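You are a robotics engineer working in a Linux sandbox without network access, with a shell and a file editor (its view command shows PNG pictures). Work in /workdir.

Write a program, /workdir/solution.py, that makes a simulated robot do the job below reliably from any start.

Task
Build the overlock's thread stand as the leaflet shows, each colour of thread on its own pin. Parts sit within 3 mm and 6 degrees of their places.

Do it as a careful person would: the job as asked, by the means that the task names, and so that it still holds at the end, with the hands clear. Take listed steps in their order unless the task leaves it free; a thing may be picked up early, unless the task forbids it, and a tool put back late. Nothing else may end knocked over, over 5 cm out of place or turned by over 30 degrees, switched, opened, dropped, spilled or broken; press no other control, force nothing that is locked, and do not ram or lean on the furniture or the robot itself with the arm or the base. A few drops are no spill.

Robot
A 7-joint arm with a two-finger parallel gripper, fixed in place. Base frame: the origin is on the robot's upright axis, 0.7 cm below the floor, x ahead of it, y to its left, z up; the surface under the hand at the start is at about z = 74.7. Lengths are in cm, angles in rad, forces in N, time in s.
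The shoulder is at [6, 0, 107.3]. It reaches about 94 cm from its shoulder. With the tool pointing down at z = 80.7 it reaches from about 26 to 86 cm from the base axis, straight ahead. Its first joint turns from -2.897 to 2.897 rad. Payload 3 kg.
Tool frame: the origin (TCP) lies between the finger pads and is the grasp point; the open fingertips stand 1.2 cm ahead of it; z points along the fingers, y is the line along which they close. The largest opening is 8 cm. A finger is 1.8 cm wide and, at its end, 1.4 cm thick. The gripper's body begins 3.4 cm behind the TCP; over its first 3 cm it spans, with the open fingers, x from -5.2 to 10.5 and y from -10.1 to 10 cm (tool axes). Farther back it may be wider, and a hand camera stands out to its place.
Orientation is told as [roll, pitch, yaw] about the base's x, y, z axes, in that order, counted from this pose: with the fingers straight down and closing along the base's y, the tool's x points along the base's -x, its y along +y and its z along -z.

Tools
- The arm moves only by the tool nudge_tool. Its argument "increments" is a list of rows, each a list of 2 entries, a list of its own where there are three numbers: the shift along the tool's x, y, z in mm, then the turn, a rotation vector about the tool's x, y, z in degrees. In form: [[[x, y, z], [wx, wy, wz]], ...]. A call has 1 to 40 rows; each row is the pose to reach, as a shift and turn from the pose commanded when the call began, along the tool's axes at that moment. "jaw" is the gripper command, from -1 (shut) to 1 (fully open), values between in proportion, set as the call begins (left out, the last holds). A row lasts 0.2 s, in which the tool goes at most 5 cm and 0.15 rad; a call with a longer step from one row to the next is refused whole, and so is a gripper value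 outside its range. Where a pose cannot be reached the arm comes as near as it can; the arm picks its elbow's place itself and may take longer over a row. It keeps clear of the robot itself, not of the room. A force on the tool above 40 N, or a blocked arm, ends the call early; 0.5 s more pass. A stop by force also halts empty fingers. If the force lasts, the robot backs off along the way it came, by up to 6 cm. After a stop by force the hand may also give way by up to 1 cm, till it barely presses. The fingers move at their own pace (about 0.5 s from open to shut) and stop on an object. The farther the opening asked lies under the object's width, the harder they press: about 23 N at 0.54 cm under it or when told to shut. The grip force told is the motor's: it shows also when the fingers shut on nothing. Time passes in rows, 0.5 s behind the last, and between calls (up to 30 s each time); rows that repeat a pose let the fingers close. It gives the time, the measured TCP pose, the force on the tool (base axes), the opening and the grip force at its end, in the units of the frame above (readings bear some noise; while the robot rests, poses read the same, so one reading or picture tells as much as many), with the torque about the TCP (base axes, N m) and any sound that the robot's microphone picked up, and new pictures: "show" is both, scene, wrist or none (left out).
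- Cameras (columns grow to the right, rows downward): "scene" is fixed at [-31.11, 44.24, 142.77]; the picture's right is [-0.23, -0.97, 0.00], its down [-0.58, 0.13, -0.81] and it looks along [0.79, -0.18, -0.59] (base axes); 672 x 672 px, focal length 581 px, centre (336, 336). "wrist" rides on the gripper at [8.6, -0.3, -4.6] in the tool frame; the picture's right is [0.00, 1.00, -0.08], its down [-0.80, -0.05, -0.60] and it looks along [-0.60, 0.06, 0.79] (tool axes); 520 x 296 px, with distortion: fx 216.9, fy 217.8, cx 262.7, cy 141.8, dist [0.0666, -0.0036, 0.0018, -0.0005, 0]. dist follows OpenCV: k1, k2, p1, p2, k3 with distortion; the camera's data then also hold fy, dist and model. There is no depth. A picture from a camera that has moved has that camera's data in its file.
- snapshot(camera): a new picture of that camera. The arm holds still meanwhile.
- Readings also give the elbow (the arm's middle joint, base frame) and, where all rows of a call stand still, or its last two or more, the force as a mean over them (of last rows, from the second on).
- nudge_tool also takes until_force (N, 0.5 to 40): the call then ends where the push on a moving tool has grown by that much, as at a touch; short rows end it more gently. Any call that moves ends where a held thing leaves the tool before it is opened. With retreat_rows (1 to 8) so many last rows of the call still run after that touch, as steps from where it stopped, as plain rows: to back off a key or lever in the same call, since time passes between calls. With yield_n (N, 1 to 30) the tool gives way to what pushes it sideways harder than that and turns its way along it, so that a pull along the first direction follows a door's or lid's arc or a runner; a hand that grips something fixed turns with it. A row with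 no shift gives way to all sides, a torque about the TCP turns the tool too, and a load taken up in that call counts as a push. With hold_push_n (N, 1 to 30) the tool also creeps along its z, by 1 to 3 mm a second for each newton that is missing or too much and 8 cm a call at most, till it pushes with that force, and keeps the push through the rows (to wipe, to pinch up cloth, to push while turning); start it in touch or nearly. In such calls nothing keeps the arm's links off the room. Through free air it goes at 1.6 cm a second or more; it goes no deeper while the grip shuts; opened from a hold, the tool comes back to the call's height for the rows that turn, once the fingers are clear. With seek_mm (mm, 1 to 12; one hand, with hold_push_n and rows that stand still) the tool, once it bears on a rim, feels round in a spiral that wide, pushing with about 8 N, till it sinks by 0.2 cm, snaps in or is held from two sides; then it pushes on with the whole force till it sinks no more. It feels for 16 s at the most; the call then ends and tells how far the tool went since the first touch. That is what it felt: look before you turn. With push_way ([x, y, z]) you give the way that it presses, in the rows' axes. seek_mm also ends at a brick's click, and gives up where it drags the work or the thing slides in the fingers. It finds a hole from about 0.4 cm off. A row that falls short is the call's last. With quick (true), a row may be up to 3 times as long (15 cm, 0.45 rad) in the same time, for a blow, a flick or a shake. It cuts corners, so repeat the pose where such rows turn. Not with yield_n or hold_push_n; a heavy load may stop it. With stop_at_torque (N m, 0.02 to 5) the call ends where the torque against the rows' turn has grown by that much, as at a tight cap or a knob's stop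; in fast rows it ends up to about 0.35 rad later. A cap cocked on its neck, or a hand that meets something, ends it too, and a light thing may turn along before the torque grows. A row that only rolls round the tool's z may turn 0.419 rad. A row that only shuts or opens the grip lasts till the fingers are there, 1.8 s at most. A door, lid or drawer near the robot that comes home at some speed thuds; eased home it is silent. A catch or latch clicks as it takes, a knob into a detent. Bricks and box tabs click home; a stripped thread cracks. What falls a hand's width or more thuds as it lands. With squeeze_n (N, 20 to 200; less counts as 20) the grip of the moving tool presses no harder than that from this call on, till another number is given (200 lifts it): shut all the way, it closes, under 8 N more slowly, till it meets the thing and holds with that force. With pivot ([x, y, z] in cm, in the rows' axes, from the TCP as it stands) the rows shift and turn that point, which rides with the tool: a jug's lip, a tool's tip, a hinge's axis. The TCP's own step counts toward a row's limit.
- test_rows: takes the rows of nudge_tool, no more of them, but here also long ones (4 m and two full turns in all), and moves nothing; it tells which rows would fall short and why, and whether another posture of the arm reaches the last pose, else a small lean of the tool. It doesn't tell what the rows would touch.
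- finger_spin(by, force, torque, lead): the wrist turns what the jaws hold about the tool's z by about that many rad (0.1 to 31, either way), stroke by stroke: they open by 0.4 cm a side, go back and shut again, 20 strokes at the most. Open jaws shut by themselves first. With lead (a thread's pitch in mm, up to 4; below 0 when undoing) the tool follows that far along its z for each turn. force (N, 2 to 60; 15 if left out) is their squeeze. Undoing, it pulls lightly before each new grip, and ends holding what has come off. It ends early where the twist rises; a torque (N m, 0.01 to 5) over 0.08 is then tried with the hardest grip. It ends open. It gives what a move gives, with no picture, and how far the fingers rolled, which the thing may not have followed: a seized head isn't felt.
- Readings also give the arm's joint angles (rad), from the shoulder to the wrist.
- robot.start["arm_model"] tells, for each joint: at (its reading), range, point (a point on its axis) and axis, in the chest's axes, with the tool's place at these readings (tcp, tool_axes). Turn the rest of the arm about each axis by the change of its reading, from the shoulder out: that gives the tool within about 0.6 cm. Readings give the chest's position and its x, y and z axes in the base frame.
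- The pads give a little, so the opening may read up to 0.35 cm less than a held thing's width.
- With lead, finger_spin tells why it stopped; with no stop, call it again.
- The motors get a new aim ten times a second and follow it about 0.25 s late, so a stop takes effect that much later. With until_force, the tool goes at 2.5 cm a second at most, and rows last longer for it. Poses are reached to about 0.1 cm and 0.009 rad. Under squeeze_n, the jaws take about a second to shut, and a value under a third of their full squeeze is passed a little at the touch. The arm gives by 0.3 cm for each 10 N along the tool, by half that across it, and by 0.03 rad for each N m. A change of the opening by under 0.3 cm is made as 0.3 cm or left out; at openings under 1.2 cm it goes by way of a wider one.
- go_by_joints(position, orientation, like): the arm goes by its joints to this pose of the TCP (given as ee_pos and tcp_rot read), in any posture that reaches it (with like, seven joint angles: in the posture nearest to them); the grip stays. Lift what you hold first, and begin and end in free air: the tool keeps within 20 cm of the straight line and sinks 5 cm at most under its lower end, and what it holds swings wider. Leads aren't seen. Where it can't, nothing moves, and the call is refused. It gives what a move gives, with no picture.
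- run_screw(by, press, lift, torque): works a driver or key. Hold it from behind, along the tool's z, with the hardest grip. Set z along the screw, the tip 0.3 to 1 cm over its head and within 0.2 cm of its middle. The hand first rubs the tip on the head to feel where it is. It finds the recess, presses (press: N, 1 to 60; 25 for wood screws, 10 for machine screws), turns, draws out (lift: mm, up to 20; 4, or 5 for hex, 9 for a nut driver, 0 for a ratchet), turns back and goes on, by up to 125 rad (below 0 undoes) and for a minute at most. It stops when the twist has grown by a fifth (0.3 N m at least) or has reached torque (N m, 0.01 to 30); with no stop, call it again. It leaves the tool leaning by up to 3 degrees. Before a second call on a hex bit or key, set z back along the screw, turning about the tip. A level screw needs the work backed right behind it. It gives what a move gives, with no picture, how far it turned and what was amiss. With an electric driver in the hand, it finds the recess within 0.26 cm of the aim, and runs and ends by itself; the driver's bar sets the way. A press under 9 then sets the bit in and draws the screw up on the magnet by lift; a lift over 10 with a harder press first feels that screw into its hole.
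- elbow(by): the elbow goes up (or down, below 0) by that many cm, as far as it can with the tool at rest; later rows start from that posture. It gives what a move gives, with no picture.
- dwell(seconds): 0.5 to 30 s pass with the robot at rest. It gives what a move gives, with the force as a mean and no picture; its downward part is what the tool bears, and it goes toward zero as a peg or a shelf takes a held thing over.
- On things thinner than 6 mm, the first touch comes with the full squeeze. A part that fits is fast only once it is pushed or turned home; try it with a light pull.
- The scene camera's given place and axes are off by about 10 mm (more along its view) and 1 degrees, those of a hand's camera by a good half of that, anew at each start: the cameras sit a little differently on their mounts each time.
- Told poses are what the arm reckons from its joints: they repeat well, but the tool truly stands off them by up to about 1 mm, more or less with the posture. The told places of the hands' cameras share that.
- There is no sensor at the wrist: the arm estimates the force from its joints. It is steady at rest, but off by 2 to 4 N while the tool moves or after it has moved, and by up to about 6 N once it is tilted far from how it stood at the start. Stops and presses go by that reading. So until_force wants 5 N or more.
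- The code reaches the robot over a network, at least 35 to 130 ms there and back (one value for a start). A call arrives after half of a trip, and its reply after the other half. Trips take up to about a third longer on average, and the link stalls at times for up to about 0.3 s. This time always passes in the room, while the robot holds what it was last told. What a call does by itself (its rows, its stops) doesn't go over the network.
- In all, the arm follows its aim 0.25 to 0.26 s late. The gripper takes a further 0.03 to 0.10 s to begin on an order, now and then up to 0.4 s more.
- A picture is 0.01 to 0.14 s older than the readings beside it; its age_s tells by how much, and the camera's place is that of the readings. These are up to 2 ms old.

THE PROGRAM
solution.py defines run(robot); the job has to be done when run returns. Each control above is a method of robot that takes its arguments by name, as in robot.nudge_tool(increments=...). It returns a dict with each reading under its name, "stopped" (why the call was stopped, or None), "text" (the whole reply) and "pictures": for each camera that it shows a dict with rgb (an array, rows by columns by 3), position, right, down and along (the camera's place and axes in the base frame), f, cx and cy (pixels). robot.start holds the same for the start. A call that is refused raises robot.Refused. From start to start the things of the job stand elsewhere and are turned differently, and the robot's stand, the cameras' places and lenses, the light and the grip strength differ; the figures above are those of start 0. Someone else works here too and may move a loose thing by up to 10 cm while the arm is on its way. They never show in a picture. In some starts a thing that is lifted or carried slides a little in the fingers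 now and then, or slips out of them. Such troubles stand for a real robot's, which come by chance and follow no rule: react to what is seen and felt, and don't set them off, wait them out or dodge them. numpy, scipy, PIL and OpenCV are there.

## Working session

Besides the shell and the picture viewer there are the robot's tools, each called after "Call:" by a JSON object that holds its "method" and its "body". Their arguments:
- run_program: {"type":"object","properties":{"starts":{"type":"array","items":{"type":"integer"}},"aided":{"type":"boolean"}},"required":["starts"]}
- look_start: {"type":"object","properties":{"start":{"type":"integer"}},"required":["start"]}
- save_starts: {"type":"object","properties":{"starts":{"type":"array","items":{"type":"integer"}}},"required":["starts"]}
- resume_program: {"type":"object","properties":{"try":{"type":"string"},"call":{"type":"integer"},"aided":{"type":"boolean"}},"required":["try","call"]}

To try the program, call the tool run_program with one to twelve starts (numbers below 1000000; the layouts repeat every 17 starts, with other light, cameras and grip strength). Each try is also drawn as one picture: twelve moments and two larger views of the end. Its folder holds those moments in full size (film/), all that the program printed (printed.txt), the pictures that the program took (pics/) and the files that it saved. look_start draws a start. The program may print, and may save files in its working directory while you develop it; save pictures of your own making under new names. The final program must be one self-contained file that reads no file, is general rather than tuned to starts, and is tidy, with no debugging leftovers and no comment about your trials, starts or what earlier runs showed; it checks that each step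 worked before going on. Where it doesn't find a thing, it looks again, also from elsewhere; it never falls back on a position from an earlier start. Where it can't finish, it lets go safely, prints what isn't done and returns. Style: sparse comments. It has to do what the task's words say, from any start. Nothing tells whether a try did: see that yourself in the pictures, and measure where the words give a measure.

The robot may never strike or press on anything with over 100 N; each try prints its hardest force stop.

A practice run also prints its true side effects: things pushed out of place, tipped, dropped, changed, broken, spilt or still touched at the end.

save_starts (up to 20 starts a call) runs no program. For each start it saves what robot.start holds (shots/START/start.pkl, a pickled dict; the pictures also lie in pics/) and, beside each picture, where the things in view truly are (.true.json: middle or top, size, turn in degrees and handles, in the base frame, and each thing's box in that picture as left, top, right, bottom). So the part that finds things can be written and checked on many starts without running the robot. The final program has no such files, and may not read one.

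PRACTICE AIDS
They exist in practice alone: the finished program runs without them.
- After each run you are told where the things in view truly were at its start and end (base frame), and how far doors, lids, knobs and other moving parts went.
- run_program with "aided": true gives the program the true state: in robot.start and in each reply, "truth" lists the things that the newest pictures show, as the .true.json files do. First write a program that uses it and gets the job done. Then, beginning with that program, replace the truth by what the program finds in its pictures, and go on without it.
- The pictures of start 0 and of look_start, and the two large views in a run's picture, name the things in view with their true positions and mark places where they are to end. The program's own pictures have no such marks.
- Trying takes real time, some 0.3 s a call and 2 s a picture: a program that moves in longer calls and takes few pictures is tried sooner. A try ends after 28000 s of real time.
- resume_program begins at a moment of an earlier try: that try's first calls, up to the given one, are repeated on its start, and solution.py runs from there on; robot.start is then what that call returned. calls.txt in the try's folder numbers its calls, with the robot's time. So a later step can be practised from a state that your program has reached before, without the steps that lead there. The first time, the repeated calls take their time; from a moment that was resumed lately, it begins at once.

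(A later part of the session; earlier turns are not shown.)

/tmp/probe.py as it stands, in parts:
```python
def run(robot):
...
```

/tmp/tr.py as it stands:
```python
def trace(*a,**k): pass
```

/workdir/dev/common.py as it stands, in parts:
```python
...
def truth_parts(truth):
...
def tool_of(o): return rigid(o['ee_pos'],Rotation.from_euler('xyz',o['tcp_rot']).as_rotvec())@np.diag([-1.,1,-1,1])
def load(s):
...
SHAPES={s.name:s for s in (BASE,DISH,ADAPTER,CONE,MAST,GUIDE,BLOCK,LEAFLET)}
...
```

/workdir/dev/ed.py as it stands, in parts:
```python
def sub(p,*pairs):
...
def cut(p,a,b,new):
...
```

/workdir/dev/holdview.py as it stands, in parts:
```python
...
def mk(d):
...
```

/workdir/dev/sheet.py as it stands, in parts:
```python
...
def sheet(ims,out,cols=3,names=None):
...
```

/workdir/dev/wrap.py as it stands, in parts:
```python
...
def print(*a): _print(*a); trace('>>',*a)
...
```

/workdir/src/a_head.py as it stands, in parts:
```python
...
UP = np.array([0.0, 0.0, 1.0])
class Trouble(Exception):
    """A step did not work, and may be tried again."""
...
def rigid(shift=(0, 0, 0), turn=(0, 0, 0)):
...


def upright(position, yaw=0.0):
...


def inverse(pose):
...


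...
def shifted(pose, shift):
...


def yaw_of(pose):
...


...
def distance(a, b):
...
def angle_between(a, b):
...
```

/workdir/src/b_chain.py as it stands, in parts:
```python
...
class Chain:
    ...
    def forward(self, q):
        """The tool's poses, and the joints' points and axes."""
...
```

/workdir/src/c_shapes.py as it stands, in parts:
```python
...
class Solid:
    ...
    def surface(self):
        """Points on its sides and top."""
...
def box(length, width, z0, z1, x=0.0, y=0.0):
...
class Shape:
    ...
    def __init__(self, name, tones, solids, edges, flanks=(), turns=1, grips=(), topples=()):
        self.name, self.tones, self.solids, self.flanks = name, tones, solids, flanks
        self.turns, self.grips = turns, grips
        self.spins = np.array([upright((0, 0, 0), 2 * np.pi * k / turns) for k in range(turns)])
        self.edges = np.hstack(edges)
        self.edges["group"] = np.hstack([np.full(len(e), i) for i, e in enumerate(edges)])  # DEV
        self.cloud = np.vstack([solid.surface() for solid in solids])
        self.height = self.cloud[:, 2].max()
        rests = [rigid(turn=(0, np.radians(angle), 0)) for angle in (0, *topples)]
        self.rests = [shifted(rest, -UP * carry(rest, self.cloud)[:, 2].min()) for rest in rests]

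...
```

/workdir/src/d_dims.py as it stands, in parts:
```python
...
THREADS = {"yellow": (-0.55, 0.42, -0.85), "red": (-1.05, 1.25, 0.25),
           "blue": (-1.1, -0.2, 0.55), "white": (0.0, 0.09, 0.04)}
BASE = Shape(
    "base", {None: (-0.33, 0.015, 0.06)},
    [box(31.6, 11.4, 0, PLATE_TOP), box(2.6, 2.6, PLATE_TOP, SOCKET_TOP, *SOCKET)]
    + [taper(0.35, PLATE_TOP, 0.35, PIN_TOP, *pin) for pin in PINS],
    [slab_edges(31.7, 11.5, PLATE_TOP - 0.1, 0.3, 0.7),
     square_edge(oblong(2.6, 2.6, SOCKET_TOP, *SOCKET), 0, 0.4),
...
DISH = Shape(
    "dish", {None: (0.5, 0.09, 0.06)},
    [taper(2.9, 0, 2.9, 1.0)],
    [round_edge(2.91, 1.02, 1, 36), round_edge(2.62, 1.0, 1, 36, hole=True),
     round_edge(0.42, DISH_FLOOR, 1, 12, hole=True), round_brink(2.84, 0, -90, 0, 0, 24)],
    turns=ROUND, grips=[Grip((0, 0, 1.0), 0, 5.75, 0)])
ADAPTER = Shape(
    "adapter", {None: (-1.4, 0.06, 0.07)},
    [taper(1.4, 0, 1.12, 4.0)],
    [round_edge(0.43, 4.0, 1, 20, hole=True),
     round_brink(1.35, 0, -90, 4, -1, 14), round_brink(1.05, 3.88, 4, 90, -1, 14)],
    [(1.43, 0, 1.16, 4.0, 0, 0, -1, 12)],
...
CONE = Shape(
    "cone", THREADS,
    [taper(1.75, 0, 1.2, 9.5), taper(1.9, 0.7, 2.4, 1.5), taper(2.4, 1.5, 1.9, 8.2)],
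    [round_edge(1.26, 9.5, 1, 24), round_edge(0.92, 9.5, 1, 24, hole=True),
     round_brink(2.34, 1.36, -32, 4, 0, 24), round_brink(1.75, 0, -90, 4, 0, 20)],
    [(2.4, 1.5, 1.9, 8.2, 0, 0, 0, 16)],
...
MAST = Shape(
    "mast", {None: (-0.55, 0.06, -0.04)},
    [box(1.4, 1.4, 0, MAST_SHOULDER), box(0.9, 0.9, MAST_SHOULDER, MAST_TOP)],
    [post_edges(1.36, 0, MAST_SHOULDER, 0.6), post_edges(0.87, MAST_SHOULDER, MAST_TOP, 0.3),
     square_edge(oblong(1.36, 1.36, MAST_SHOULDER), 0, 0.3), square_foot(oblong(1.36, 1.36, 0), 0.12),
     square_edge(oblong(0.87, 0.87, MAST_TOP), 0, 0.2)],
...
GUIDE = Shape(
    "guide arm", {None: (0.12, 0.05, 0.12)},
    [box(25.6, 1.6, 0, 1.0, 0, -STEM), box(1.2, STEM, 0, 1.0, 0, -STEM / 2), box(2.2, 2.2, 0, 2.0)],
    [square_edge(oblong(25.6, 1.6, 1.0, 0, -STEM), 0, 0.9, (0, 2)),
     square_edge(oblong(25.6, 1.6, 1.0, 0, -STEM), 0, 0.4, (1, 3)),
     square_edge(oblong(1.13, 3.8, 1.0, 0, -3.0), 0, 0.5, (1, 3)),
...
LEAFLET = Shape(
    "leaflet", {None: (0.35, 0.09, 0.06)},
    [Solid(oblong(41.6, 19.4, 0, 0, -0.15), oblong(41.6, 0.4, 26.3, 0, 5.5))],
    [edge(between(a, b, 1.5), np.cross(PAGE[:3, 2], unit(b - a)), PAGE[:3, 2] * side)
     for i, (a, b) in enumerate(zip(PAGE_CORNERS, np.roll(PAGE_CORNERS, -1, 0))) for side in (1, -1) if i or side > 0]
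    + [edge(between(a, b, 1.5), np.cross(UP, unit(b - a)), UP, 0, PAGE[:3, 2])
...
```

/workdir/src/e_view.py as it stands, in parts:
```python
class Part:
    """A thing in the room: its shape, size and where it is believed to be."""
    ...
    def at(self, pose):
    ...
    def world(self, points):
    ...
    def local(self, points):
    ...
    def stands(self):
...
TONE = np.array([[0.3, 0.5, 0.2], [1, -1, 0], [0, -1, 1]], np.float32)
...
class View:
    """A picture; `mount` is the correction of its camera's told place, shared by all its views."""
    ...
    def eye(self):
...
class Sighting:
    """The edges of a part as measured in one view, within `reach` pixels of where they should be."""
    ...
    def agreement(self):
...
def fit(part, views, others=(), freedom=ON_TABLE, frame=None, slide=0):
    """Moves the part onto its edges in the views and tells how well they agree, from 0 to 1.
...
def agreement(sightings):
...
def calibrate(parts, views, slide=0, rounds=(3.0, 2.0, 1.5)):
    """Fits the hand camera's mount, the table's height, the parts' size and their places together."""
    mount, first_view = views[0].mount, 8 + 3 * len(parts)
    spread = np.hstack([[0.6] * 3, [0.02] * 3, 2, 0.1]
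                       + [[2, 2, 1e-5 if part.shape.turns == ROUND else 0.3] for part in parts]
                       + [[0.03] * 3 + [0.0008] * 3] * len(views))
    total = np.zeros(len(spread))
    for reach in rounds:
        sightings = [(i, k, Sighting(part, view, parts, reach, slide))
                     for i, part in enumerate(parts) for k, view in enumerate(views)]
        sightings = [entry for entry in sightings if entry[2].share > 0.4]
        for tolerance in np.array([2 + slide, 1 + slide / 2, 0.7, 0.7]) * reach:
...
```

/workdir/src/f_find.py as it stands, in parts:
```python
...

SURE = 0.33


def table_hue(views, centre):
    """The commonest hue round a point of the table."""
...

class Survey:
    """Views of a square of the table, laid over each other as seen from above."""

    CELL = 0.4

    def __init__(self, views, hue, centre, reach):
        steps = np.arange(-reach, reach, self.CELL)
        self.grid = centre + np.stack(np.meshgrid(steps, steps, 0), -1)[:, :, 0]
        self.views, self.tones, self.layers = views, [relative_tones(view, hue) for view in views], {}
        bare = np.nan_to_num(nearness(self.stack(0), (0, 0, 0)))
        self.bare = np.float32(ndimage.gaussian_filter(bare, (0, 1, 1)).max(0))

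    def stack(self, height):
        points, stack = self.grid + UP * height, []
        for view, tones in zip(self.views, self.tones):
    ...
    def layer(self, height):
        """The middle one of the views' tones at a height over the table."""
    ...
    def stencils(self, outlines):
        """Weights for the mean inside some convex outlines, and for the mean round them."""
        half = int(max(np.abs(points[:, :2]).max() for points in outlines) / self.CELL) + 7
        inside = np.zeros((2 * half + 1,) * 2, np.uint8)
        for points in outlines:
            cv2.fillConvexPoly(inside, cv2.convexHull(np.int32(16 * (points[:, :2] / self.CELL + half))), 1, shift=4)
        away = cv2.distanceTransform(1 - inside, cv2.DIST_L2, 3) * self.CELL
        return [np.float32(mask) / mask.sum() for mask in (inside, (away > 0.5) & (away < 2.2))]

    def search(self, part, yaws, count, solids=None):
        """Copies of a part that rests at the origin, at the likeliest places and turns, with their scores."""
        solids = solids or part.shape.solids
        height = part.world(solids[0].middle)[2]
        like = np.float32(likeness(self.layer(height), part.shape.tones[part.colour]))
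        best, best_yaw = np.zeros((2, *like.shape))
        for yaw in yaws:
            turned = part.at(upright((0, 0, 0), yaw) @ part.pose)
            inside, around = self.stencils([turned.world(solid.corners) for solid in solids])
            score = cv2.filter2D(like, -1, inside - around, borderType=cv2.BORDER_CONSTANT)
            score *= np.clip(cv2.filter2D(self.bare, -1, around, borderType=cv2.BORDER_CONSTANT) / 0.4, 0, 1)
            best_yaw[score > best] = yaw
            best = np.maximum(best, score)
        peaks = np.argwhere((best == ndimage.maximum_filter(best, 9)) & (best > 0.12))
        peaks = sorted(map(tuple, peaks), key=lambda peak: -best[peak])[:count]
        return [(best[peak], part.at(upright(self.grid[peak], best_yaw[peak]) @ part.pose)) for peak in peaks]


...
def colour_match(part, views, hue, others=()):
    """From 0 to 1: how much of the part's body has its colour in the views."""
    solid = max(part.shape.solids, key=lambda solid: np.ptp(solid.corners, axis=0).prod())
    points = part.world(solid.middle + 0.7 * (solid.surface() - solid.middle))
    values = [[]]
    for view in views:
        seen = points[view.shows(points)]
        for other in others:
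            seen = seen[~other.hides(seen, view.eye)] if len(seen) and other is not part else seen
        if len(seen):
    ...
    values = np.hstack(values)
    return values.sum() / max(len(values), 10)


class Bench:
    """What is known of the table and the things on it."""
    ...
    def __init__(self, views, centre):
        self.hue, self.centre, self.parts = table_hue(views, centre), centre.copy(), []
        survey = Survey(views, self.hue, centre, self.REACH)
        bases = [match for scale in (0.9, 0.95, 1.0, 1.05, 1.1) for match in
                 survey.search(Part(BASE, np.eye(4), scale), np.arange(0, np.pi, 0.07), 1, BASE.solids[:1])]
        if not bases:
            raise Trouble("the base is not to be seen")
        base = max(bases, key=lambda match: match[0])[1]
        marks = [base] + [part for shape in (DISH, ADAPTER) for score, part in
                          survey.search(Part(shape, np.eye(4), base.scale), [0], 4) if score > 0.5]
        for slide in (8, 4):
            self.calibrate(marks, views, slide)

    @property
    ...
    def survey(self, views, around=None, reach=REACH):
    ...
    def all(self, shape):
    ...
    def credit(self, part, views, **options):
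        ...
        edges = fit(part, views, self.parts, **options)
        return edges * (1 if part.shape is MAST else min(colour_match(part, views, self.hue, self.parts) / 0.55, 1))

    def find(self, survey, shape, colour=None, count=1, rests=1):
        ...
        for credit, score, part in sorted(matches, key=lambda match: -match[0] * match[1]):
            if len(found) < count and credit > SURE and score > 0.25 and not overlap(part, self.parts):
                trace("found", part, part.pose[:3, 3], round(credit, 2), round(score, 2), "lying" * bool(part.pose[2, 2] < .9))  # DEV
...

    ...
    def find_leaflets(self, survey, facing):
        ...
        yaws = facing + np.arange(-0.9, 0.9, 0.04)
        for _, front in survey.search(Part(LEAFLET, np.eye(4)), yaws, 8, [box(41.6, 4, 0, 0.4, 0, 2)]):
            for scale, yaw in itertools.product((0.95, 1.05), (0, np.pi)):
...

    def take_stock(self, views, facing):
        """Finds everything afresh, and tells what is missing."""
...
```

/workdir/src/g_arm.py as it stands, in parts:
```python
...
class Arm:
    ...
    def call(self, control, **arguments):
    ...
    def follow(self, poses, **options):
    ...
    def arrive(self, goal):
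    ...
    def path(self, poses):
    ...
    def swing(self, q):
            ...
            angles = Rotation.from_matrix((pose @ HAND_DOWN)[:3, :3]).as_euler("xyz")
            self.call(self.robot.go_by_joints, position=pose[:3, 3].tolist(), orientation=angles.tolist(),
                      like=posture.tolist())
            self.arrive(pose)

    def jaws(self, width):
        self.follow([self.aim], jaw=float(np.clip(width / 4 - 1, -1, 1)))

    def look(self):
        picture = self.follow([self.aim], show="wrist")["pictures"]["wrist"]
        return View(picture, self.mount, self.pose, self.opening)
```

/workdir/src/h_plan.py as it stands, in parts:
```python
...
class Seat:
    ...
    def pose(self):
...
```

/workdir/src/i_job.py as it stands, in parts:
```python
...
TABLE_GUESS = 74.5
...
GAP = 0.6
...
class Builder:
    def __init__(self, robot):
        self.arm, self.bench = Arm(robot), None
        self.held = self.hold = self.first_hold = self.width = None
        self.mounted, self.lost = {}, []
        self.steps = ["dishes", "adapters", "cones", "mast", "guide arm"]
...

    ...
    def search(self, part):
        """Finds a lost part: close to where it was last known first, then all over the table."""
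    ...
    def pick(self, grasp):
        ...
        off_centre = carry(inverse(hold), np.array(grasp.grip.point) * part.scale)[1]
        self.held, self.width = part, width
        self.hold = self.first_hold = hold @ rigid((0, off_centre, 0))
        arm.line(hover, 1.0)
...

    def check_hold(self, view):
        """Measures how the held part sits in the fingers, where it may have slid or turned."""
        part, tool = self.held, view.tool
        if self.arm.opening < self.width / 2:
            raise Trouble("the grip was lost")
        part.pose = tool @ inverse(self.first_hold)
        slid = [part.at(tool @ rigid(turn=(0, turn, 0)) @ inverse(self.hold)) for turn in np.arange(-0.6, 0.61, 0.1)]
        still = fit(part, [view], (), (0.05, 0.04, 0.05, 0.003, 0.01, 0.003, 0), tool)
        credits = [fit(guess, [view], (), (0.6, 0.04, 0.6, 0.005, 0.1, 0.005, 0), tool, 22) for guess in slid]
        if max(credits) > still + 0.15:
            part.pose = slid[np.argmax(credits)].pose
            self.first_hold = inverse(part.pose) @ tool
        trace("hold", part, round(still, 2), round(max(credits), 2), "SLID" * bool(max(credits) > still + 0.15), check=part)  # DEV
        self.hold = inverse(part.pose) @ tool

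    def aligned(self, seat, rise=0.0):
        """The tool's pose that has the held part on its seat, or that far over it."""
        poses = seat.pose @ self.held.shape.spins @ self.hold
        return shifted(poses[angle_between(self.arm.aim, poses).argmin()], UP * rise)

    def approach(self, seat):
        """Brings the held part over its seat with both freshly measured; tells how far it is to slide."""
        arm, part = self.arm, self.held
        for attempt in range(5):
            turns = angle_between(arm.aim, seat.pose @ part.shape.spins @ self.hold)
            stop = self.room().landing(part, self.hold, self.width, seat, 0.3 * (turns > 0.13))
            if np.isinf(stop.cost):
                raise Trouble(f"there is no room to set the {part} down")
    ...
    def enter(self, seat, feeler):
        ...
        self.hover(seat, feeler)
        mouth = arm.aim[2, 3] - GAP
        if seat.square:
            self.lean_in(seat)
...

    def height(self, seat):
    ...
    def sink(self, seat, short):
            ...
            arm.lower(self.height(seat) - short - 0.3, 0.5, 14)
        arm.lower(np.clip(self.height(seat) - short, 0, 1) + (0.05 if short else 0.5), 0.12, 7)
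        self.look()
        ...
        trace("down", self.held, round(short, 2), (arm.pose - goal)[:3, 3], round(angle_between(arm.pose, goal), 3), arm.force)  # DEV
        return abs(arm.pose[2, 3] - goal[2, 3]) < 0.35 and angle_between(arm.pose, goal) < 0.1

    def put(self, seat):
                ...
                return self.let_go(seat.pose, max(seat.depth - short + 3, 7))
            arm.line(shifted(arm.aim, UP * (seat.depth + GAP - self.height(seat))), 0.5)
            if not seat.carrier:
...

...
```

```bash
cd /workdir/dev; cat > cal32.py <<'E'
from common import *
import common
st,L=pickle.load(open(f'/workdir/runs/{sys.argv[1]}/log.pkl','rb')); mount=np.eye(4)
O=[o for n,k,o in L[:49] if not isinstance(o,str) and o['pictures']]
views=[View(o['pictures']['wrist'],mount,tool_of(o),o['gripper_width']) for o in O]
scene=st["pictures"]["scene"]; eye,along=np.array(scene["position"]),np.array(scene["along"]); centre=eye+along*(TABLE_GUESS-eye[2])/along[2]
hue=table_hue(views,centre); survey=Survey(views,hue,centre,72); print(len(views),hue)
tr=truth_parts(st['truth'])
for s in (.9,.95,1,1.05,1.1):
    for sc,p in survey.search(Part(BASE,np.eye(4),s),np.arange(0,np.pi,.07),3,BASE.solids[:1]): print(s,round(sc,2),p.pose[:2,3],round(np.degrees(yaw_of(p.pose))),end=' | ')
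    print()
print(tr[0].pose[:3,3],tr[0].scale)
for sh in (DISH,ADAPTER): print([(round(s,2),p.pose[:2,3].round(1).tolist()) for s,p in survey.search(Part(sh,np.eye(4),.95),[0],5)])
lay=np.nan_to_num(survey.layer(1)); 
for p in tr[:4]:
    i=np.rint((p.pose[:2,3]-survey.grid[0,0,:2])/.4).astype(int); print(p,np.median(lay[i[1]-3:i[1]+4,i[0]-3:i[0]+4],(0,1)))
im=np.uint8(np.clip(np.exp(lay@np.linalg.inv(TONE).T)*110,0,255))[::-1,:,::-1]
sheet([cv2.resize(im,None,fx=1.6,fy=1.6),np.uint8(views[2].rgb[...,::-1])],'/workdir/pics/s.png',2)
E
python cal32.py 013_start32
```

```text
12 [-0.143 -0.16 ]
0.9 0.32 [51.602 58.406] 156 | 0.9 0.26 [115.602   7.606] 8 | 0.9 0.19 [124.002   8.406] 88 | 
0.95 0.33 [52.002 58.406] 156 | 0.95 0.26 [114.802   7.606] 8 | 0.95 0.19 [123.602   8.006] 84 | 
1 0.32 [51.602 58.406] 156 | 1 0.24 [114.402   7.206] 12 | 1 0.19 [123.202   7.606] 84 | 
1.05 0.3 [51.602 58.806] 152 | 1.05 0.23 [113.602   7.206] 12 | 1.05 0.2 [115.602  10.806] 28 | 
1.1 0.28 [52.802 58.406] 152 | 1.1 0.21 [113.202   6.806] 12 | 1.1 0.2 [114.802  10.806] 24 | 
[52.6 59.8 73.6] 0.930379746835443
[(np.float64(0.66), [21.6, 54.0]), (np.float64(0.66), [24.0, 74.8]), (np.float64(0.65), [28.0, 64.0]), (np.float64(0.62), [24.4, 40.0]), (np.float64(0.47), [94.0, 47.2])]
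[(np.float64(0.49), [58.8, 13.6]), (np.float64(0.48), [59.6, 37.2]), (np.float64(0.47), [49.6, 18.0]), (np.float64(0.46), [31.2, 47.6]), (np.float64(0.4), [102.4, 7.6])]
base [-0.403 -0.006  0.036]
dish [0.328 0.11  0.077]
adapter [-0.694  0.026  0.008]
cone [-0.533  0.349 -0.885]
```

View /workdir/pics/s.png

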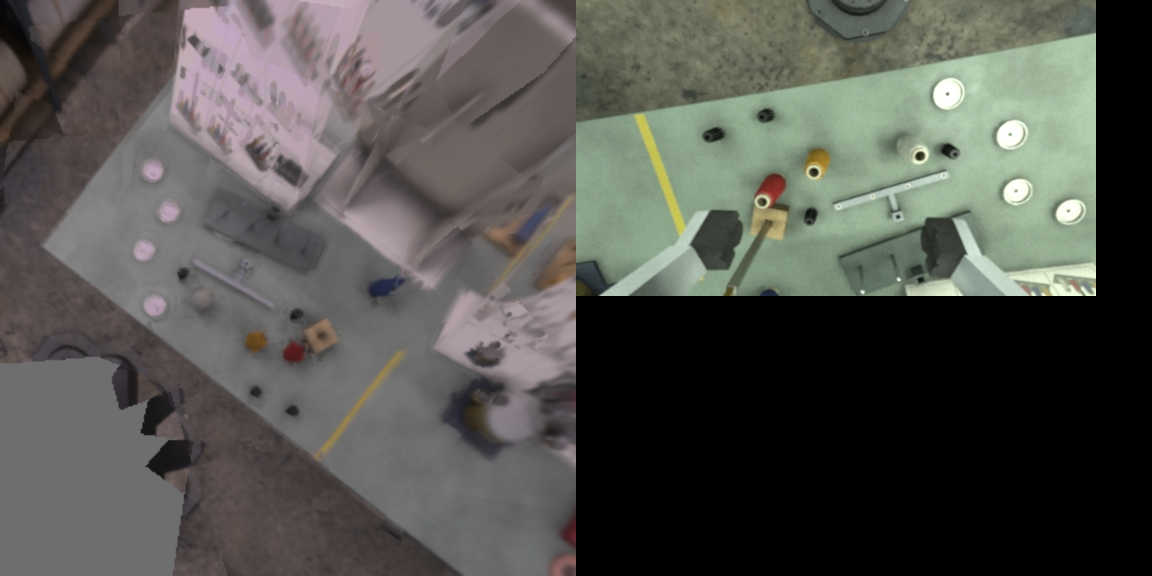

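```bash
cd /workdir/dev; cat > sweeps.py <<'E'
from common import *
import os
def store(run):
    st,L=pickle.load(open(f'/workdir/runs/{run}/log.pkl','rb'))
    O=[o for n,k,o in L[:70] if not isinstance(o,str) and o['pictures']][:12]
    if len(O)<12: return
    tr=list(st.get('truth',[]))
    for o in O:
        for x in o.get('truth',[]):
            if not any(y['name']==x['name'] and np.abs(np.array(x['centre'])-y['centre']).max()<1 for y in tr): tr.append(x)
    os.makedirs('/workdir/dev/sweeps',exist_ok=True); pickle.dump((st,O,tr),open(f'/workdir/dev/sweeps/{run.split("start")[1]}.pkl','wb'))
def sweep(n,err=None,dz=0):
    st,O,tr=pickle.load(open(f'/workdir/dev/sweeps/{n}.pkl','rb')); mount=np.eye(4)
    views=[View(o['pictures']['wrist'],mount,tool_of(o),o['gripper_width']) for o in O]
    if err is not None:
        for v in views: v.told=v.told@err
    scene=st["pictures"]["scene"]; eye,along=np.array(scene["position"]),np.array(scene["along"]); centre=eye+along*(TABLE_GUESS+dz-eye[2])/along[2]
    return views,centre,tr
ALL=sorted(int(os.path.basename(f)[:-4]) for f in glob.glob('/workdir/dev/sweeps/*.pkl'))
if __name__=='__main__':
    for r in sys.argv[1:]: store(r)
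E
python sweeps.py 009_start18 009_start19 009_start26 013_start20 013_start22 013_start25 013_start31 013_start32
python - <<'E'
from sweeps import *
for f in sorted(glob.glob('/workdir/runs/*/states.pkl')):
    S=[s for s in pickle.load(open(f,'rb')).values() if s]
    if S: m=S[-1]['mount']; print(f[-18:-11],m[:3,3],np.degrees(Rotation.from_matrix(m[:3,:3]).as_rotvec()),S[-1]['centre'][2].round(2),S[-1]['hue'])
views,centre,tr=sweep(32); hue=table_hue(views,centre); survey=Survey(views,hue,centre,72)
for flip in (0,np.pi):
  for shapes in ((DISH,),(DISH,ADAPTER)):
    views[0].mount[:]=np.eye(4)
    base=survey.search(Part(BASE,np.eye(4),.95),np.arange(0,np.pi,.07),1,BASE.solids[:1])[0][1]; base.pose=base.pose@upright((0,0,0),flip)
    marks=[base]+[p for sh in shapes for s,p in survey.search(Part(sh,np.eye(4),.95),[0],4)]
    for slide in (8,4,8,4):
        S,_=calibrate(marks,views,slide); m=views[0].mount; print(flip,len(marks),slide,base.pose[2,3].round(2),round(base.scale,3),m[:3,3],np.degrees(Rotation.from_matrix(m[:3,:3]).as_rotvec()),round(agreement([s[2] for s in S]),2))
E
```

```text
start18 [0.43  0.063 0.183] [-0.753  0.094 -0.243] 74.85 [-0.074 -0.057]
start19 [-0.323 -0.138 -1.001] [ 0.063 -0.543 -0.498] 73.93 [-0.065 -0.189]
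start26 [0.39  0.039 1.545] [-0.136  0.044  0.671] 74.16 [-0.1   -0.113]
start20 [ 0.116  0.258 -0.5  ] [ 0.298 -0.088  0.082] 73.18 [-0.051 -0.15 ]
start22 [-0.328  0.033  1.426] [-0.12  -0.15  -0.557] 73.61 [-0.195 -0.116]
start25 [-0.48  -0.185  1.37 ] [-0.087 -0.698  0.135] 74.06 [-0.068 -0.065]
start31 [-0.42   0.311  0.784] [ 0.06  -0.294 -0.406] 74.51 [-0.011 -0.154]
start32 [ 0.195 -0.004 -0.538] [-0.541 -0.127  0.041] 73.57 [-0.144 -0.161]
0 5 8 74.85 0.919 [ 0.044 -0.6   -1.018] [-0.18  -0.136  0.261] 0.3
0 5 4 75.08 0.906 [-0.132 -0.981 -1.125] [-0.37  -0.238  0.566] 0.3
0 5 8 75.02 0.909 [-0.224 -1.07  -1.072] [-0.486 -0.288  0.673] 0.31
0 5 4 75.0 0.909 [-0.26  -1.071 -1.053] [-0.501 -0.277  0.697] 0.32
0 9 8 73.58 0.938 [ 0.14   0.083 -0.521] [-0.434 -0.056  0.065] 0.51
0 9 4 73.61 0.935 [ 0.151  0.058 -0.522] [-0.464 -0.066  0.065] 0.5
0 9 8 73.61 0.935 [ 0.18   0.046 -0.521] [-0.471 -0.099  0.069] 0.51
0 9 4 73.59 0.935 [ 0.186  0.04  -0.512] [-0.477 -0.105  0.07 ] 0.51
3.141592653589793 5 8 73.56 0.934 [ 0.182  0.011 -0.536] [-0.514 -0.098  0.035] 0.56
3.141592653589793 5 4 73.57 0.934 [ 0.186  0.009 -0.55 ] [-0.523 -0.104  0.036] 0.56
3.141592653589793 5 8 73.57 0.934 [ 0.185  0.008 -0.549] [-0.523 -0.103  0.036] 0.56
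3.141592653589793 5 4 73.57 0.934 [ 0.184  0.01  -0.55 ] [-0.522 -0.102  0.037] 0.56
3.141592653589793 9 8 73.59 0.933 [ 0.169  0.027 -0.514] [-0.499 -0.091  0.062] 0.62
3.141592653589793 9 4 73.6 0.933 [ 0.174  0.031 -0.529] [-0.502 -0.097  0.063] 0.62
3.141592653589793 9 8 73.6 0.933 [ 0.176  0.025 -0.53 ] [-0.509 -0.099  0.061] 0.62
3.141592653589793 9 4 73.61 0.933 [ 0.175  0.026 -0.532] [-0.509 -0.098  0.062] 0.62
```

```bash
cd /workdir/dev; cat ed.py; python - <<'E'
from ed import *
sub('/workdir/src/f_find.py',
('''        self.hue, self.centre, self.parts = table_hue(views, centre), centre.copy(), []
        survey = Survey(views, self.hue, centre, self.REACH)
        bases = [match for scale in (0.9, 0.95, 1.0, 1.05, 1.1) for match in
                 survey.search(Part(BASE, np.eye(4), scale), np.arange(0, np.pi, 0.07), 1, BASE.solids[:1])]
        if not bases:
            raise Trouble("the base is not to be seen")
        base = max(bases, key=lambda match: match[0])[1]
        marks = [base] + [part for shape in (DISH, ADAPTER) for score, part in
                          survey.search(Part(shape, np.eye(4), base.scale), [0], 4) if score > 0.5]
        for slide in (8, 4):
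            self.calibrate(marks, views, slide)
''','''        self.hue, self.centre, self.scale, self.parts = table_hue(views, centre), centre.copy(), 1.0, []
        kinds = [(DISH, None, 4), (ADAPTER, None, 4)] + [(CONE, colour, 1) for colour in THREADS]
        for slide in (10, 5):
            survey = self.survey(views)
            marks = [part for shape, colour, count in kinds for score, part in
                     survey.search(Part(shape, np.eye(4), self.scale, colour), [0], count) if score > 0.3]
            if len(marks) < 4:
                raise Trouble("the parts are not to be seen")
            self.calibrate(marks, views, slide)
'''),
('def search(self, part, yaws, count, solids=None):','def search(self, part, yaws, count, solids=None, within=ARMS_LENGTH):'),
('''        peaks = np.argwhere((best == ndimage.maximum_filter(best, 9)) & (best > 0.12))''','''        best[np.linalg.norm(self.grid[..., :2], axis=-1) > within] = 0
        peaks = np.argwhere((best == ndimage.maximum_filter(best, 9)) & (best > 0.12))'''),
('SURE = 0.33\n','SURE = 0.33\nARMS_LENGTH = 108\n'),
('yaws, 8, [box(41.6, 4, 0, 0.4, 0, 2)]):','yaws, 8, [box(41.6, 4, 0, 0.4, 0, 2)], np.inf):'),
('credit > SURE and score > 0.25 and','credit > SURE and credit * score > 0.1 and'),
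('''    solid = max(part.shape.solids, key=lambda solid: np.ptp(solid.corners, axis=0).prod())
    points = part.world(solid.middle + 0.7 * (solid.surface() - solid.middle))
    values = [[]]''','''    points = part.world(part.shape.core)
    values = [[]]'''),
)
sub('/workdir/src/c_shapes.py',('''        self.height =''','''        self.core = np.vstack([0.3 * solid.middle + 0.7 * solid.surface() for solid in solids])
        self.height ='''))
sub('/workdir/src/e_view.py',('[[0.6] * 3, [0.02] * 3, 2, 0.1]','[0.5, 0.5, 1.2, [0.02] * 3, 2, 0.1]'))
E
cat > caltest.py <<'E'
from sweeps import *
import common
rng=np.random.default_rng(int(sys.argv[1])); reps=int(sys.argv[2])
for n in map(int,sys.argv[3:]):
  for rep in range(reps):
    err=rigid(rng.normal(0,[.35,.35,.9]),rng.normal(0,.009,3)) if rep else None; dz=rng.normal(0,.7) if rep else 0
    views,centre,tr=sweep(n,err,dz); T=truth_parts(tr); t0=time.time(); log=[]
    common.trace=lambda *a,**k: log.append(a)
    b=Bench(views,centre); m=b.take_stock(views,np.arctan2(centre[1],centre[0]-6)-np.pi/2)
    e=[min([distance(p.pose,t.pose) for t in T if t.shape is p.shape] or [0]) for p in b.parts if p.shape is not LEAFLET]
    F=[a for a in log if a[0]=='found']; w=min(F,key=lambda a:a[3]); w2=min(F,key=lambda a:a[3]*a[4])
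    print(n,rep,f'z {b.table-T[0].pose[2,3]:.2f} s {b.scale-T[0].scale:.3f} err {max(e):.2f} leaf {len(b.all(LEAFLET))} weakest {w[1]} {w[3]}; {w2[1]} {w2[3]}*{w2[4]}',*map(str,m),flush=True)
E
export OMP_NUM_THREADS=1; time (python caltest.py 0 4 18 19 20 22 > /tmp/c1 & python caltest.py 1 4 25 26 31 32 >/tmp/c2; wait); cat /tmp/c1 /tmp/c2
```

```text
def sub(p,*pairs):
    s=open(p).read()
    for a,b in pairs:
        assert s.count(a)==1,(p,a,s.count(a)); s=s.replace(a,b)
    open(p,'w').write(s)
def cut(p,a,b,new):
    s=open(p).read(); i=s.index(a); j=s.index(b,i) if b else len(s); open(p,'w').write(s[:i]+new+s[j:])
18 0 z -0.02 s 0.000 err 0.10 leaf 3 weakest base 0.53; base 0.53*0.43
18 1 z -0.02 s 0.000 err 0.10 leaf 3 weakest base 0.53; base 0.53*0.43
18 2 z -0.02 s 0.000 err 0.10 leaf 3 weakest base 0.53; base 0.53*0.43
18 3 z -0.02 s 0.000 err 0.10 leaf 3 weakest base 0.53; base 0.53*0.43
19 0 z 0.05 s -0.001 err 0.20 leaf 3 weakest base 0.68; base 0.68*0.48
19 1 z 0.06 s -0.001 err 0.20 leaf 3 weakest base 0.68; base 0.68*0.48
19 2 z 0.06 s -0.001 err 0.20 leaf 3 weakest base 0.68; base 0.68*0.48
19 3 z 0.05 s -0.001 err 0.20 leaf 3 weakest base 0.68; base 0.68*0.48
20 0 z 0.04 s 0.001 err 0.16 leaf 3 weakest dish 0.65; white cone 0.7*0.6
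20 1 z 0.04 s 0.001 err 0.16 leaf 3 weakest dish 0.65; white cone 0.7*0.6
20 2 z 0.04 s 0.001 err 0.16 leaf 3 weakest dish 0.65; base 0.76*0.56
20 3 z 0.04 s 0.001 err 0.16 leaf 3 weakest dish 0.65; white cone 0.7*0.6
22 0 z 0.04 s -0.001 err 0.09 leaf 2 weakest base 0.53; base 0.53*0.48
22 1 z 0.05 s -0.001 err 0.10 leaf 3 weakest base 0.53; base 0.53*0.48
22 2 z 0.05 s -0.001 err 0.10 leaf 3 weakest base 0.53; base 0.53*0.48
22 3 z 0.05 s -0.001 err 0.10 leaf 3 weakest base 0.53; base 0.53*0.48
25 0 z -0.02 s 0.001 err 0.11 leaf 2 weakest base 0.53; base 0.53*0.27
25 1 z -0.02 s 0.001 err 0.10 leaf 2 weakest base 0.53; base 0.53*0.27
25 2 z -0.02 s 0.001 err 0.11 leaf 2 weakest base 0.53; base 0.53*0.27
25 3 z -0.02 s 0.001 err 0.11 leaf 2 weakest base 0.53; base 0.53*0.27
26 0 z -0.02 s 0.002 err 0.17 leaf 3 weakest white cone 0.62; white cone 0.62*0.42
26 1 z -0.02 s 0.002 err 0.17 leaf 3 weakest white cone 0.62; white cone 0.62*0.42
26 2 z -0.02 s 0.002 err 0.17 leaf 3 weakest white cone 0.62; white cone 0.62*0.42
26 3 z -0.02 s 0.002 err 0.17 leaf 3 weakest white cone 0.62; white cone 0.62*0.41
31 0 z 0.02 s -0.003 err 0.18 leaf 2 weakest base 0.68; base 0.68*0.57
31 1 z 0.03 s -0.003 err 0.18 leaf 2 weakest base 0.68; base 0.68*0.57
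31 2 z 0.03 s -0.003 err 0.18 leaf 2 weakest base 0.68; base 0.68*0.57
31 3 z 0.02 s -0.003 err 0.18 leaf 2 weakest base 0.68; base 0.68*0.57
32 0 z -0.03 s 0.005 err 0.09 leaf 3 weakest dish 0.52; base 0.6*0.36
32 1 z -0.02 s 0.005 err 0.09 leaf 3 weakest dish 0.52; base 0.6*0.36
32 2 z -0.03 s 0.005 err 0.09 leaf 2 weakest dish 0.52; base 0.6*0.36
32 3 z -0.02 s 0.005 err 0.09 leaf 3 weakest dish 0.52; base 0.6*0.36
real	3m35.943s
user	6m59.702s
sys	0m4.259s
```

```bash
cd /workdir/dev; python - <<'E'
from sweeps import *
ims=[]
for n in ALL:
    views,centre,tr=sweep(n); b=Bench(views,centre); S=b.survey(views); base=truth_parts(tr)[0]
    lay=S.layer(1); loc=base.local(S.grid.reshape(-1,3)).reshape(S.grid.shape); d=np.maximum(abs(loc[...,0])-15.8,abs(loc[...,1])-5.7)
    print(n,np.nanmedian(lay[d<-.5],0),np.nanmedian(lay[(d>.5)&(d<2.2)],0),S.bare[(d>.5)&(d<2.2)].mean().round(2),[round(float(s),2) for s,p in S.search(Part(BASE,np.eye(4),b.scale),np.arange(0,np.pi,.063),4)])
    if n==25: ims=[cv2.resize(np.uint8(np.clip(np.exp(np.nan_to_num(lay)@np.linalg.inv(TONE).T)*110,0,255))[::-1,:,::-1],None,fx=1.4,fy=1.4),np.uint8(views[10].rgb[...,::-1])]
sheet(ims,'/workdir/pics/s.png',2)
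E
```

```text
18 [-0.293 -0.009  0.06 ] [-0.183 -0.002 -0.   ] 0.83 [0.43, 0.21, 0.18, 0.17]
19 [-0.366  0.003  0.05 ] [-0.126 -0.001 -0.002] 0.88 [0.48, 0.2, 0.19, 0.18]
20 [-0.35   0.017  0.118] [-0.131  0.001 -0.008] 0.86 [0.56, 0.21, 0.19, 0.18]
22 [-0.239  0.061  0.095] [-0.152  0.007  0.001] 0.79 [0.48, 0.2, 0.18, 0.16]
25 [-0.228 -0.004  0.028] [-0.129 -0.003 -0.007] 0.9 [0.26, 0.22, 0.13]
26 [-0.325 -0.026  0.077] [-0.054  0.003  0.001] 0.9 [0.54, 0.24, 0.23, 0.22]
31 [-0.154 -0.008  0.091] [-0.036  0.003  0.   ] 0.88 [0.56, 0.21, 0.19, 0.19]
32 [-0.317 -0.001  0.033] [-0.104  0.003 -0.003] 0.89 [0.36, 0.2, 0.16, 0.15]
```

View /workdir/pics/s.png

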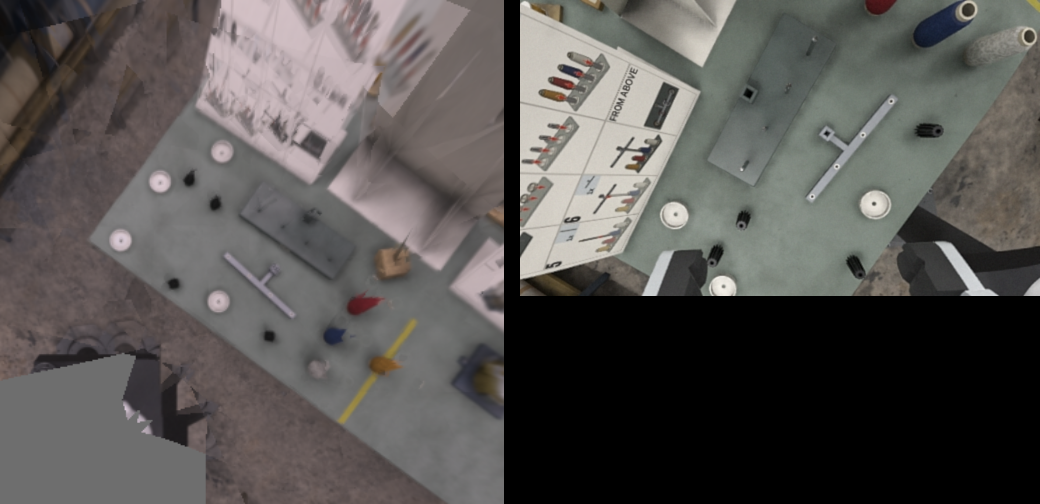

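```bash
cd /workdir/dev; python - <<'E'
from ed import *
sub('/workdir/src/f_find.py',
('''        self.bare = np.float32(ndimage.gaussian_filter(bare, (0, 1, 1)).max(0))
''','''        self.bare = np.float32(ndimage.gaussian_filter(bare, (0, 1, 1)).max(0))
        slopes = (np.square(np.gradient(self.layer(1), axis=(0, 1))) @ [1, 4, 4]).sum(0)
        self.lines = np.float32(np.nan_to_num(slopes / (slopes + 0.04 ** 2)))
'''),
('''        """Weights for the mean inside some convex outlines, and for the mean round them."""''','''        """Weights for the means inside some convex outlines, along them and round them."""'''),
('''        return [np.float32(mask) / mask.sum() for mask in (inside, (away > 0.5) & (away < 2.2))]''','''        rim = inside - cv2.erode(inside, np.ones((3, 3)))
        return [np.float32(mask / mask.sum()) for mask in (inside, rim, (away > 0.5) & (away < 2.2))]'''),
('''            inside, around = self.stencils''','''            inside, rim, around = self.stencils'''),
('''            score = cv2.filter2D(like, -1, inside - around, borderType=cv2.BORDER_CONSTANT)
            score *= np.clip(cv2.filter2D(self.bare, -1, around, borderType=cv2.BORDER_CONSTANT) / 0.4, 0, 1)
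''','''            score = weighted(like, inside - around)
            if part.shape in DRAB:
                score += weighted(self.lines, rim - around) / 2
            score *= np.clip(weighted(self.bare, around) / 0.4, 0, 1)
'''),
('''class Survey:''','''def weighted(image, weights):
    return cv2.filter2D(image, -1, weights, borderType=cv2.BORDER_CONSTANT)


class Survey:'''),
('ARMS_LENGTH = 108\n','ARMS_LENGTH = 108\n# These have nearly the table\'s colour, and are told by their edges.\nDRAB = (BASE, MAST)\n'),
('(1 if part.shape is MAST else','(1 if part.shape in DRAB else'))
E
python - <<'E'
from sweeps import *
for n in ALL:
    views,centre,tr=sweep(n); b=Bench(views,centre); S=b.survey(views); base=truth_parts(tr)[0]
    f=lambda:[(round(float(s),2),round(float(distance(p.pose,base.pose)),1)) for s,p in S.search(Part(BASE,np.eye(4),b.scale),np.arange(0,np.pi,.063),3)]
    a=f(); t=BASE.tones[None]; BASE.tones[None]=(5,5,5); print(n,a,f()); BASE.tones[None]=t
E
```

```text
18 [(0.56, 0.2), (0.35, 9.7), (0.3, 54.9)] [(0.17, 11.9), (0.16, 41.1), (0.16, 52.2)]
19 [(0.66, 0.4), (0.28, 72.8), (0.27, 17.0)] [(0.19, 0.4), (0.17, 44.2), (0.17, 46.8)]
20 [(0.76, 0.3), (0.33, 14.7), (0.29, 13.7)] [(0.2, 0.3), (0.17, 50.5), (0.16, 11.3)]
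22 [(0.62, 0.3), (0.48, 4.8), (0.35, 11.1)] [(0.17, 52.5), (0.15, 51.2), (0.15, 12.2)]
25 [(0.38, 0.3), (0.26, 9.8), (0.22, 72.3)] [(0.18, 42.0), (0.17, 53.3), (0.17, 18.6)]
26 [(0.71, 0.1), (0.32, 46.7), (0.32, 45.9)] [(0.18, 0.4), (0.17, 55.0), (0.16, 34.4)]
31 [(0.74, 0.2), (0.47, 7.6), (0.29, 82.1)] [(0.18, 0.2), (0.16, 62.2), (0.15, 14.9)]
32 [(0.51, 0.6), (0.29, 7.1), (0.28, 44.0)] [(0.17, 53.0), (0.16, 56.1), (0.16, 44.0)]
```

```bash
cd /workdir/dev; python - <<'E'
from sweeps import *
out={};ims=[]
for n in ALL:
    views,centre,tr=sweep(n); b=Bench(views,centre); S=b.survey(views); base=truth_parts(tr)[0]; S.layer(1); S.layer(0); S.views=S.tones=None
    out[n]=(S.__dict__,base.pose,b.scale)
    if n in (18,22,25):
        slopes = (np.square(np.gradient(S.layer(1), axis=(0, 1))) @ [1, 4, 4]).sum(0)
        i=np.rint((base.pose[:2,3]-S.grid[0,0,:2])/.4).astype(int)
        ims.append(cv2.resize(np.uint8(np.clip(np.nan_to_num(slopes)**.5/.08*255,0,255))[i[1]-55:i[1]+55,i[0]-55:i[0]+55],None,fx=3,fy=3)[...,None].repeat(3,2))
pickle.dump(out,open('/tmp/surv.pkl','wb')); sheet(ims,'/workdir/pics/s.png',3)
E
```

```text
(no output)
```

View /workdir/pics/s.png

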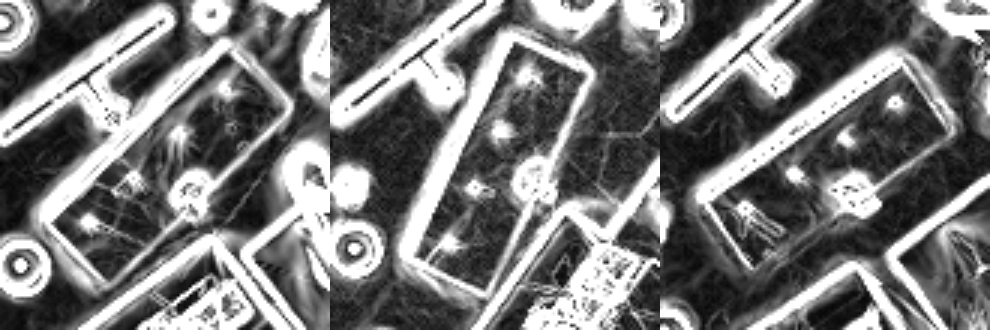

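```bash
cd /workdir/dev; python - <<'E'
from ed import *
sub('/workdir/src/f_find.py',('''            if part.shape in DRAB:
                score += weighted(self.lines, rim - around) / 2''','''            if part.shape is BASE:
                score = (score + weighted(self.lines, rim - inside)) * 0.7'''))
from common import *
for n,(d,pose,sc) in pickle.load(open('/tmp/surv.pkl','rb')).items():
    S=Survey.__new__(Survey); S.__dict__=d
    f=lambda:[(round(float(s),2),round(float(distance(p.pose,pose)),1)) for s,p in S.search(Part(BASE,np.eye(4),sc),np.arange(0,np.pi,.063),3)]
    a=f(); t=BASE.tones[None]; BASE.tones[None]=(5,5,5); print(n,a,f()); BASE.tones[None]=t
E
```

```text
18 [(0.57, 0.2), (0.43, 4.7), (0.34, 40.9)] [(0.28, 0.5), (0.28, 40.9), (0.27, 54.8)]
19 [(0.63, 0.4), (0.47, 3.6), (0.34, 44.7)] [(0.31, 0.5), (0.29, 40.3), (0.28, 35.8)]
20 [(0.73, 0.1), (0.33, 44.4), (0.3, 47.6)] [(0.34, 0.1), (0.3, 44.7), (0.26, 38.4)]
22 [(0.65, 0.3), (0.48, 4.5), (0.41, 10.6)] [(0.32, 0.3), (0.24, 41.8), (0.22, 4.5)]
25 [(0.43, 0.5), (0.33, 9.2), (0.28, 40.8)] [(0.27, 0.5), (0.26, 67.9), (0.25, 15.1)]
26 [(0.68, 0.1), (0.25, 43.8), (0.23, 41.4)] [(0.33, 0.4), (0.33, 41.7), (0.26, 43.8)]
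31 [(0.7, 0.2), (0.28, 50.6), (0.24, 64.4)] [(0.31, 0.2), (0.26, 51.6), (0.25, 36.3)]
32 [(0.49, 0.3), (0.29, 46.6), (0.28, 57.7)] [(0.29, 33.9), (0.28, 46.6), (0.27, 57.7)]
```

```bash
cd /workdir/dev; python - <<'E'
from ed import *
J='/workdir/src/i_job.py'
cut(J,'    def check_hold(','    def aligned(','''    def check_hold(self, view):
        """Measures how the held part sits in the fingers: it may have slid down, or turned under a load."""
        part, tool = self.held, view.tool
        if self.arm.opening < self.width / 2:
            raise Trouble("the grip was lost")
        others, last = [self.base, *self.mounted], tool @ inverse(self.hold)
        count = max(len(Sighting(part.at(last), view, others).edges), 12)

        def guess(pose, doubt, freedom=(0.05, 0.04, 0.05, 0.003, 0.004, 0.003, 0), slide=0):
            trial = part.at(pose)
            fit(trial, [view], others, freedom, tool, slide)
            values = Sighting(trial, view, others, 1.5).agreement()
            return values.sum() / max(len(values), count) - doubt, trial.pose

        guesses = [guess(tool @ inverse(self.first_hold), 0)]
        guesses += [guess(shifted(last, -UP * drop), (2.5 + 0.3 * abs(drop)) / count) for drop in np.arange(-0.9, 3.4, 0.15)]
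        for turn in np.arange(-0.6, 0.61, 0.1) if self.loaded else ():
            turned = tool @ rigid(turn=(0, turn, 0)) @ inverse(self.hold)
            guesses.append(guess(turned, 0.18 + 2 / count, (0.3, 0.04, 0.3, 0.005, 0.06, 0.005, 0), 14))
        best = np.argmax([credit for credit, _ in guesses])
        part.pose = guesses[best][1]
        trace("hold", part, round(guesses[0][0], 2), round(guesses[best][0], 2), count, "SLID" * bool(best), best, check=part)  # DEV
        self.hold = inverse(part.pose) @ tool
        if best:
            self.first_hold = self.hold

''')
sub(J,('''        self.held = self.hold = self.first_hold = self.width = None
''','''        self.held = self.hold = self.first_hold = self.width = self.loaded = None
'''),
('''        self.held, self.width = part, width
''','''        self.held, self.width, self.loaded = part, width, part.shape is GUIDE or not part.stands()
'''),
('''        return abs(arm.pose[2, 3] - goal[2, 3]) < 0.35 and angle_between(arm.pose, goal) < 0.1''',
'''        return arm.pose[2, 3] - goal[2, 3] < 0.3 + 0.05 * self.held.shape.height and angle_between(arm.pose, goal) < 0.12'''),
('''        mouth = arm.aim[2, 3] - GAP
        if seat.square:''','''        mouth, self.loaded = arm.aim[2, 3] - GAP, True
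        if seat.square:'''),
('(0.05 if short else 0.5), 0.12, 7)','(0.05 if short else 0.9), 0.12, 7)'),
('UP * (seat.depth + GAP - self.height(seat))), 0.5)','UP * max(seat.depth + GAP - self.height(seat), 0.3)), 0.5)'),
)
sub('/workdir/src/g_arm.py',('''            self.call(self.robot.go_by_joints, position=pose[:3, 3].tolist(), orientation=angles.tolist(),
                      like=posture.tolist())
            self.arrive(pose)
''','''            try:
                self.call(self.robot.go_by_joints, position=pose[:3, 3].tolist(), orientation=angles.tolist(),
                          like=posture.tolist())
            except Trouble:
                self.creep(posture)
            self.arrive(pose)

    def creep(self, q):
        """Goes the joints' way to a posture by rows, ready to stop at a touch."""
        for poses in np.split(self.chain.forward(np.linspace(self.q, q, 81)[1:])[0], 2):
            self.follow(poses, until_force=15)
            self.arrive(poses[-1])
'''))
E
grep -n "def put" -A14 ../src/i_job.py
```

```text
312:    def put(self, seat):
313-        arm = self.arm
314-        short = self.approach(seat)
315-        for feeler in FEELERS:
316-            if (not seat.carrier or self.enter(seat, feeler)) and self.sink(seat, short):
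317-                arm.line(shifted(arm.aim, UP * (arm.pose[2, 3] - arm.aim[2, 3] - 0.05)), 0.2)
318-                return self.let_go(seat.pose, max(seat.depth - short + 3, 7))
319-            arm.line(shifted(arm.aim, UP * max(seat.depth + GAP - self.height(seat), 0.3)), 0.5)
320-            if not seat.carrier:
321-                self.hover(seat, feeler)
322-        raise Trouble(f"the {self.held} won't go onto its place")
323-
324-    def let_go(self, pose, rise):
325-        self.held.pose, self.held = pose, None
326-        self.arm.jaws(self.width + 1.2)
```

```bash
cd /workdir/dev; python - <<'E'
from holdview import *
rng=np.random.default_rng(0); A=[];B=[]
for d in D:
    v=mk(d); P=[Part(SHAPES[x[0]],x[1],x[2]) for x in d['s']['parts']]; v.load=P.pop(d['s']['held']); base=[p for p in P if p.shape is BASE][0]
    if np.linalg.norm((d['tool']-base.pose)[:2,3])>14: continue
    a=Sighting(base,v,P,2).agreement(); f=fit(base.at(base.pose),[v],[p for p in P if p is not base],(.1,.1,0,0,0,.003,0)); A.append((len(a),f))
    t=rng.uniform(0,6.3); q=base.at(shifted(base.pose,np.array([np.cos(t),np.sin(t),0])*rng.uniform(2,10))); B.append((len(a),fit(q,[v],[p for p in P if p is not base],(.1,.1,0,0,0,.003,0))))
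A=np.array(A);B=np.array(B); print(np.percentile(A[:,0],[0,5,25,50]),np.percentile(A[A[:,0]>30,1],[0,1,5,25,50]),np.percentile(B[:,1],[50,75,90,99]))
E
```

```text
[ 0.   35.   63.75 97.5 ] [0.053 0.061 0.092 0.466 0.536] [0.077 0.11  0.146 0.386]
```

```bash
cd /workdir/dev; python - <<'E'
from holdview import *
for d in D:
    v=mk(d); P=[Part(SHAPES[x[0]],x[1],x[2]) for x in d['s']['parts']]; v.load=P.pop(d['s']['held']); base=[p for p in P if p.shape is BASE][0]
    if np.linalg.norm((d['tool']-base.pose)[:2,3])>14: continue
    a=Sighting(base,v,P,2).agreement(); f=fit(base.at(base.pose),[v],[p for p in P if p is not base],(.2,.2,0,0,0,.006,0),slide=4)
    if len(a)>30 and f<.3: print(d['run'][-2:],d['i'],d['name'],len(a),round(f,2),end=' | ')
E
```

```text
25 468 mast 35 0.16 | 25 476 mast 38 0.18 | 25 479 mast 35 0.14 | 25 487 mast 43 0.24 | 25 490 mast 42 0.15 | 25 498 mast 38 0.21 | 25 501 mast 35 0.15 | 25 509 mast 43 0.19 | 25 512 mast 40 0.17 | 25 520 mast 43 0.21 | 25 523 mast 34 0.2 | 25 531 mast 38 0.2 | 25 534 mast 33 0.16 | 25 542 mast 38 0.2 | 25 545 mast 34 0.17 | 25 553 mast 43 0.17 | 25 556 mast 36 0.12 | 25 564 mast 43 0.2 | 25 567 mast 42 0.05 | 25 575 mast 38 0.19 | 25 578 mast 43 0.16 | 25 586 mast 38 0.2 | 25 589 mast 36 0.13 | 25 597 mast 39 0.2 | 
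```

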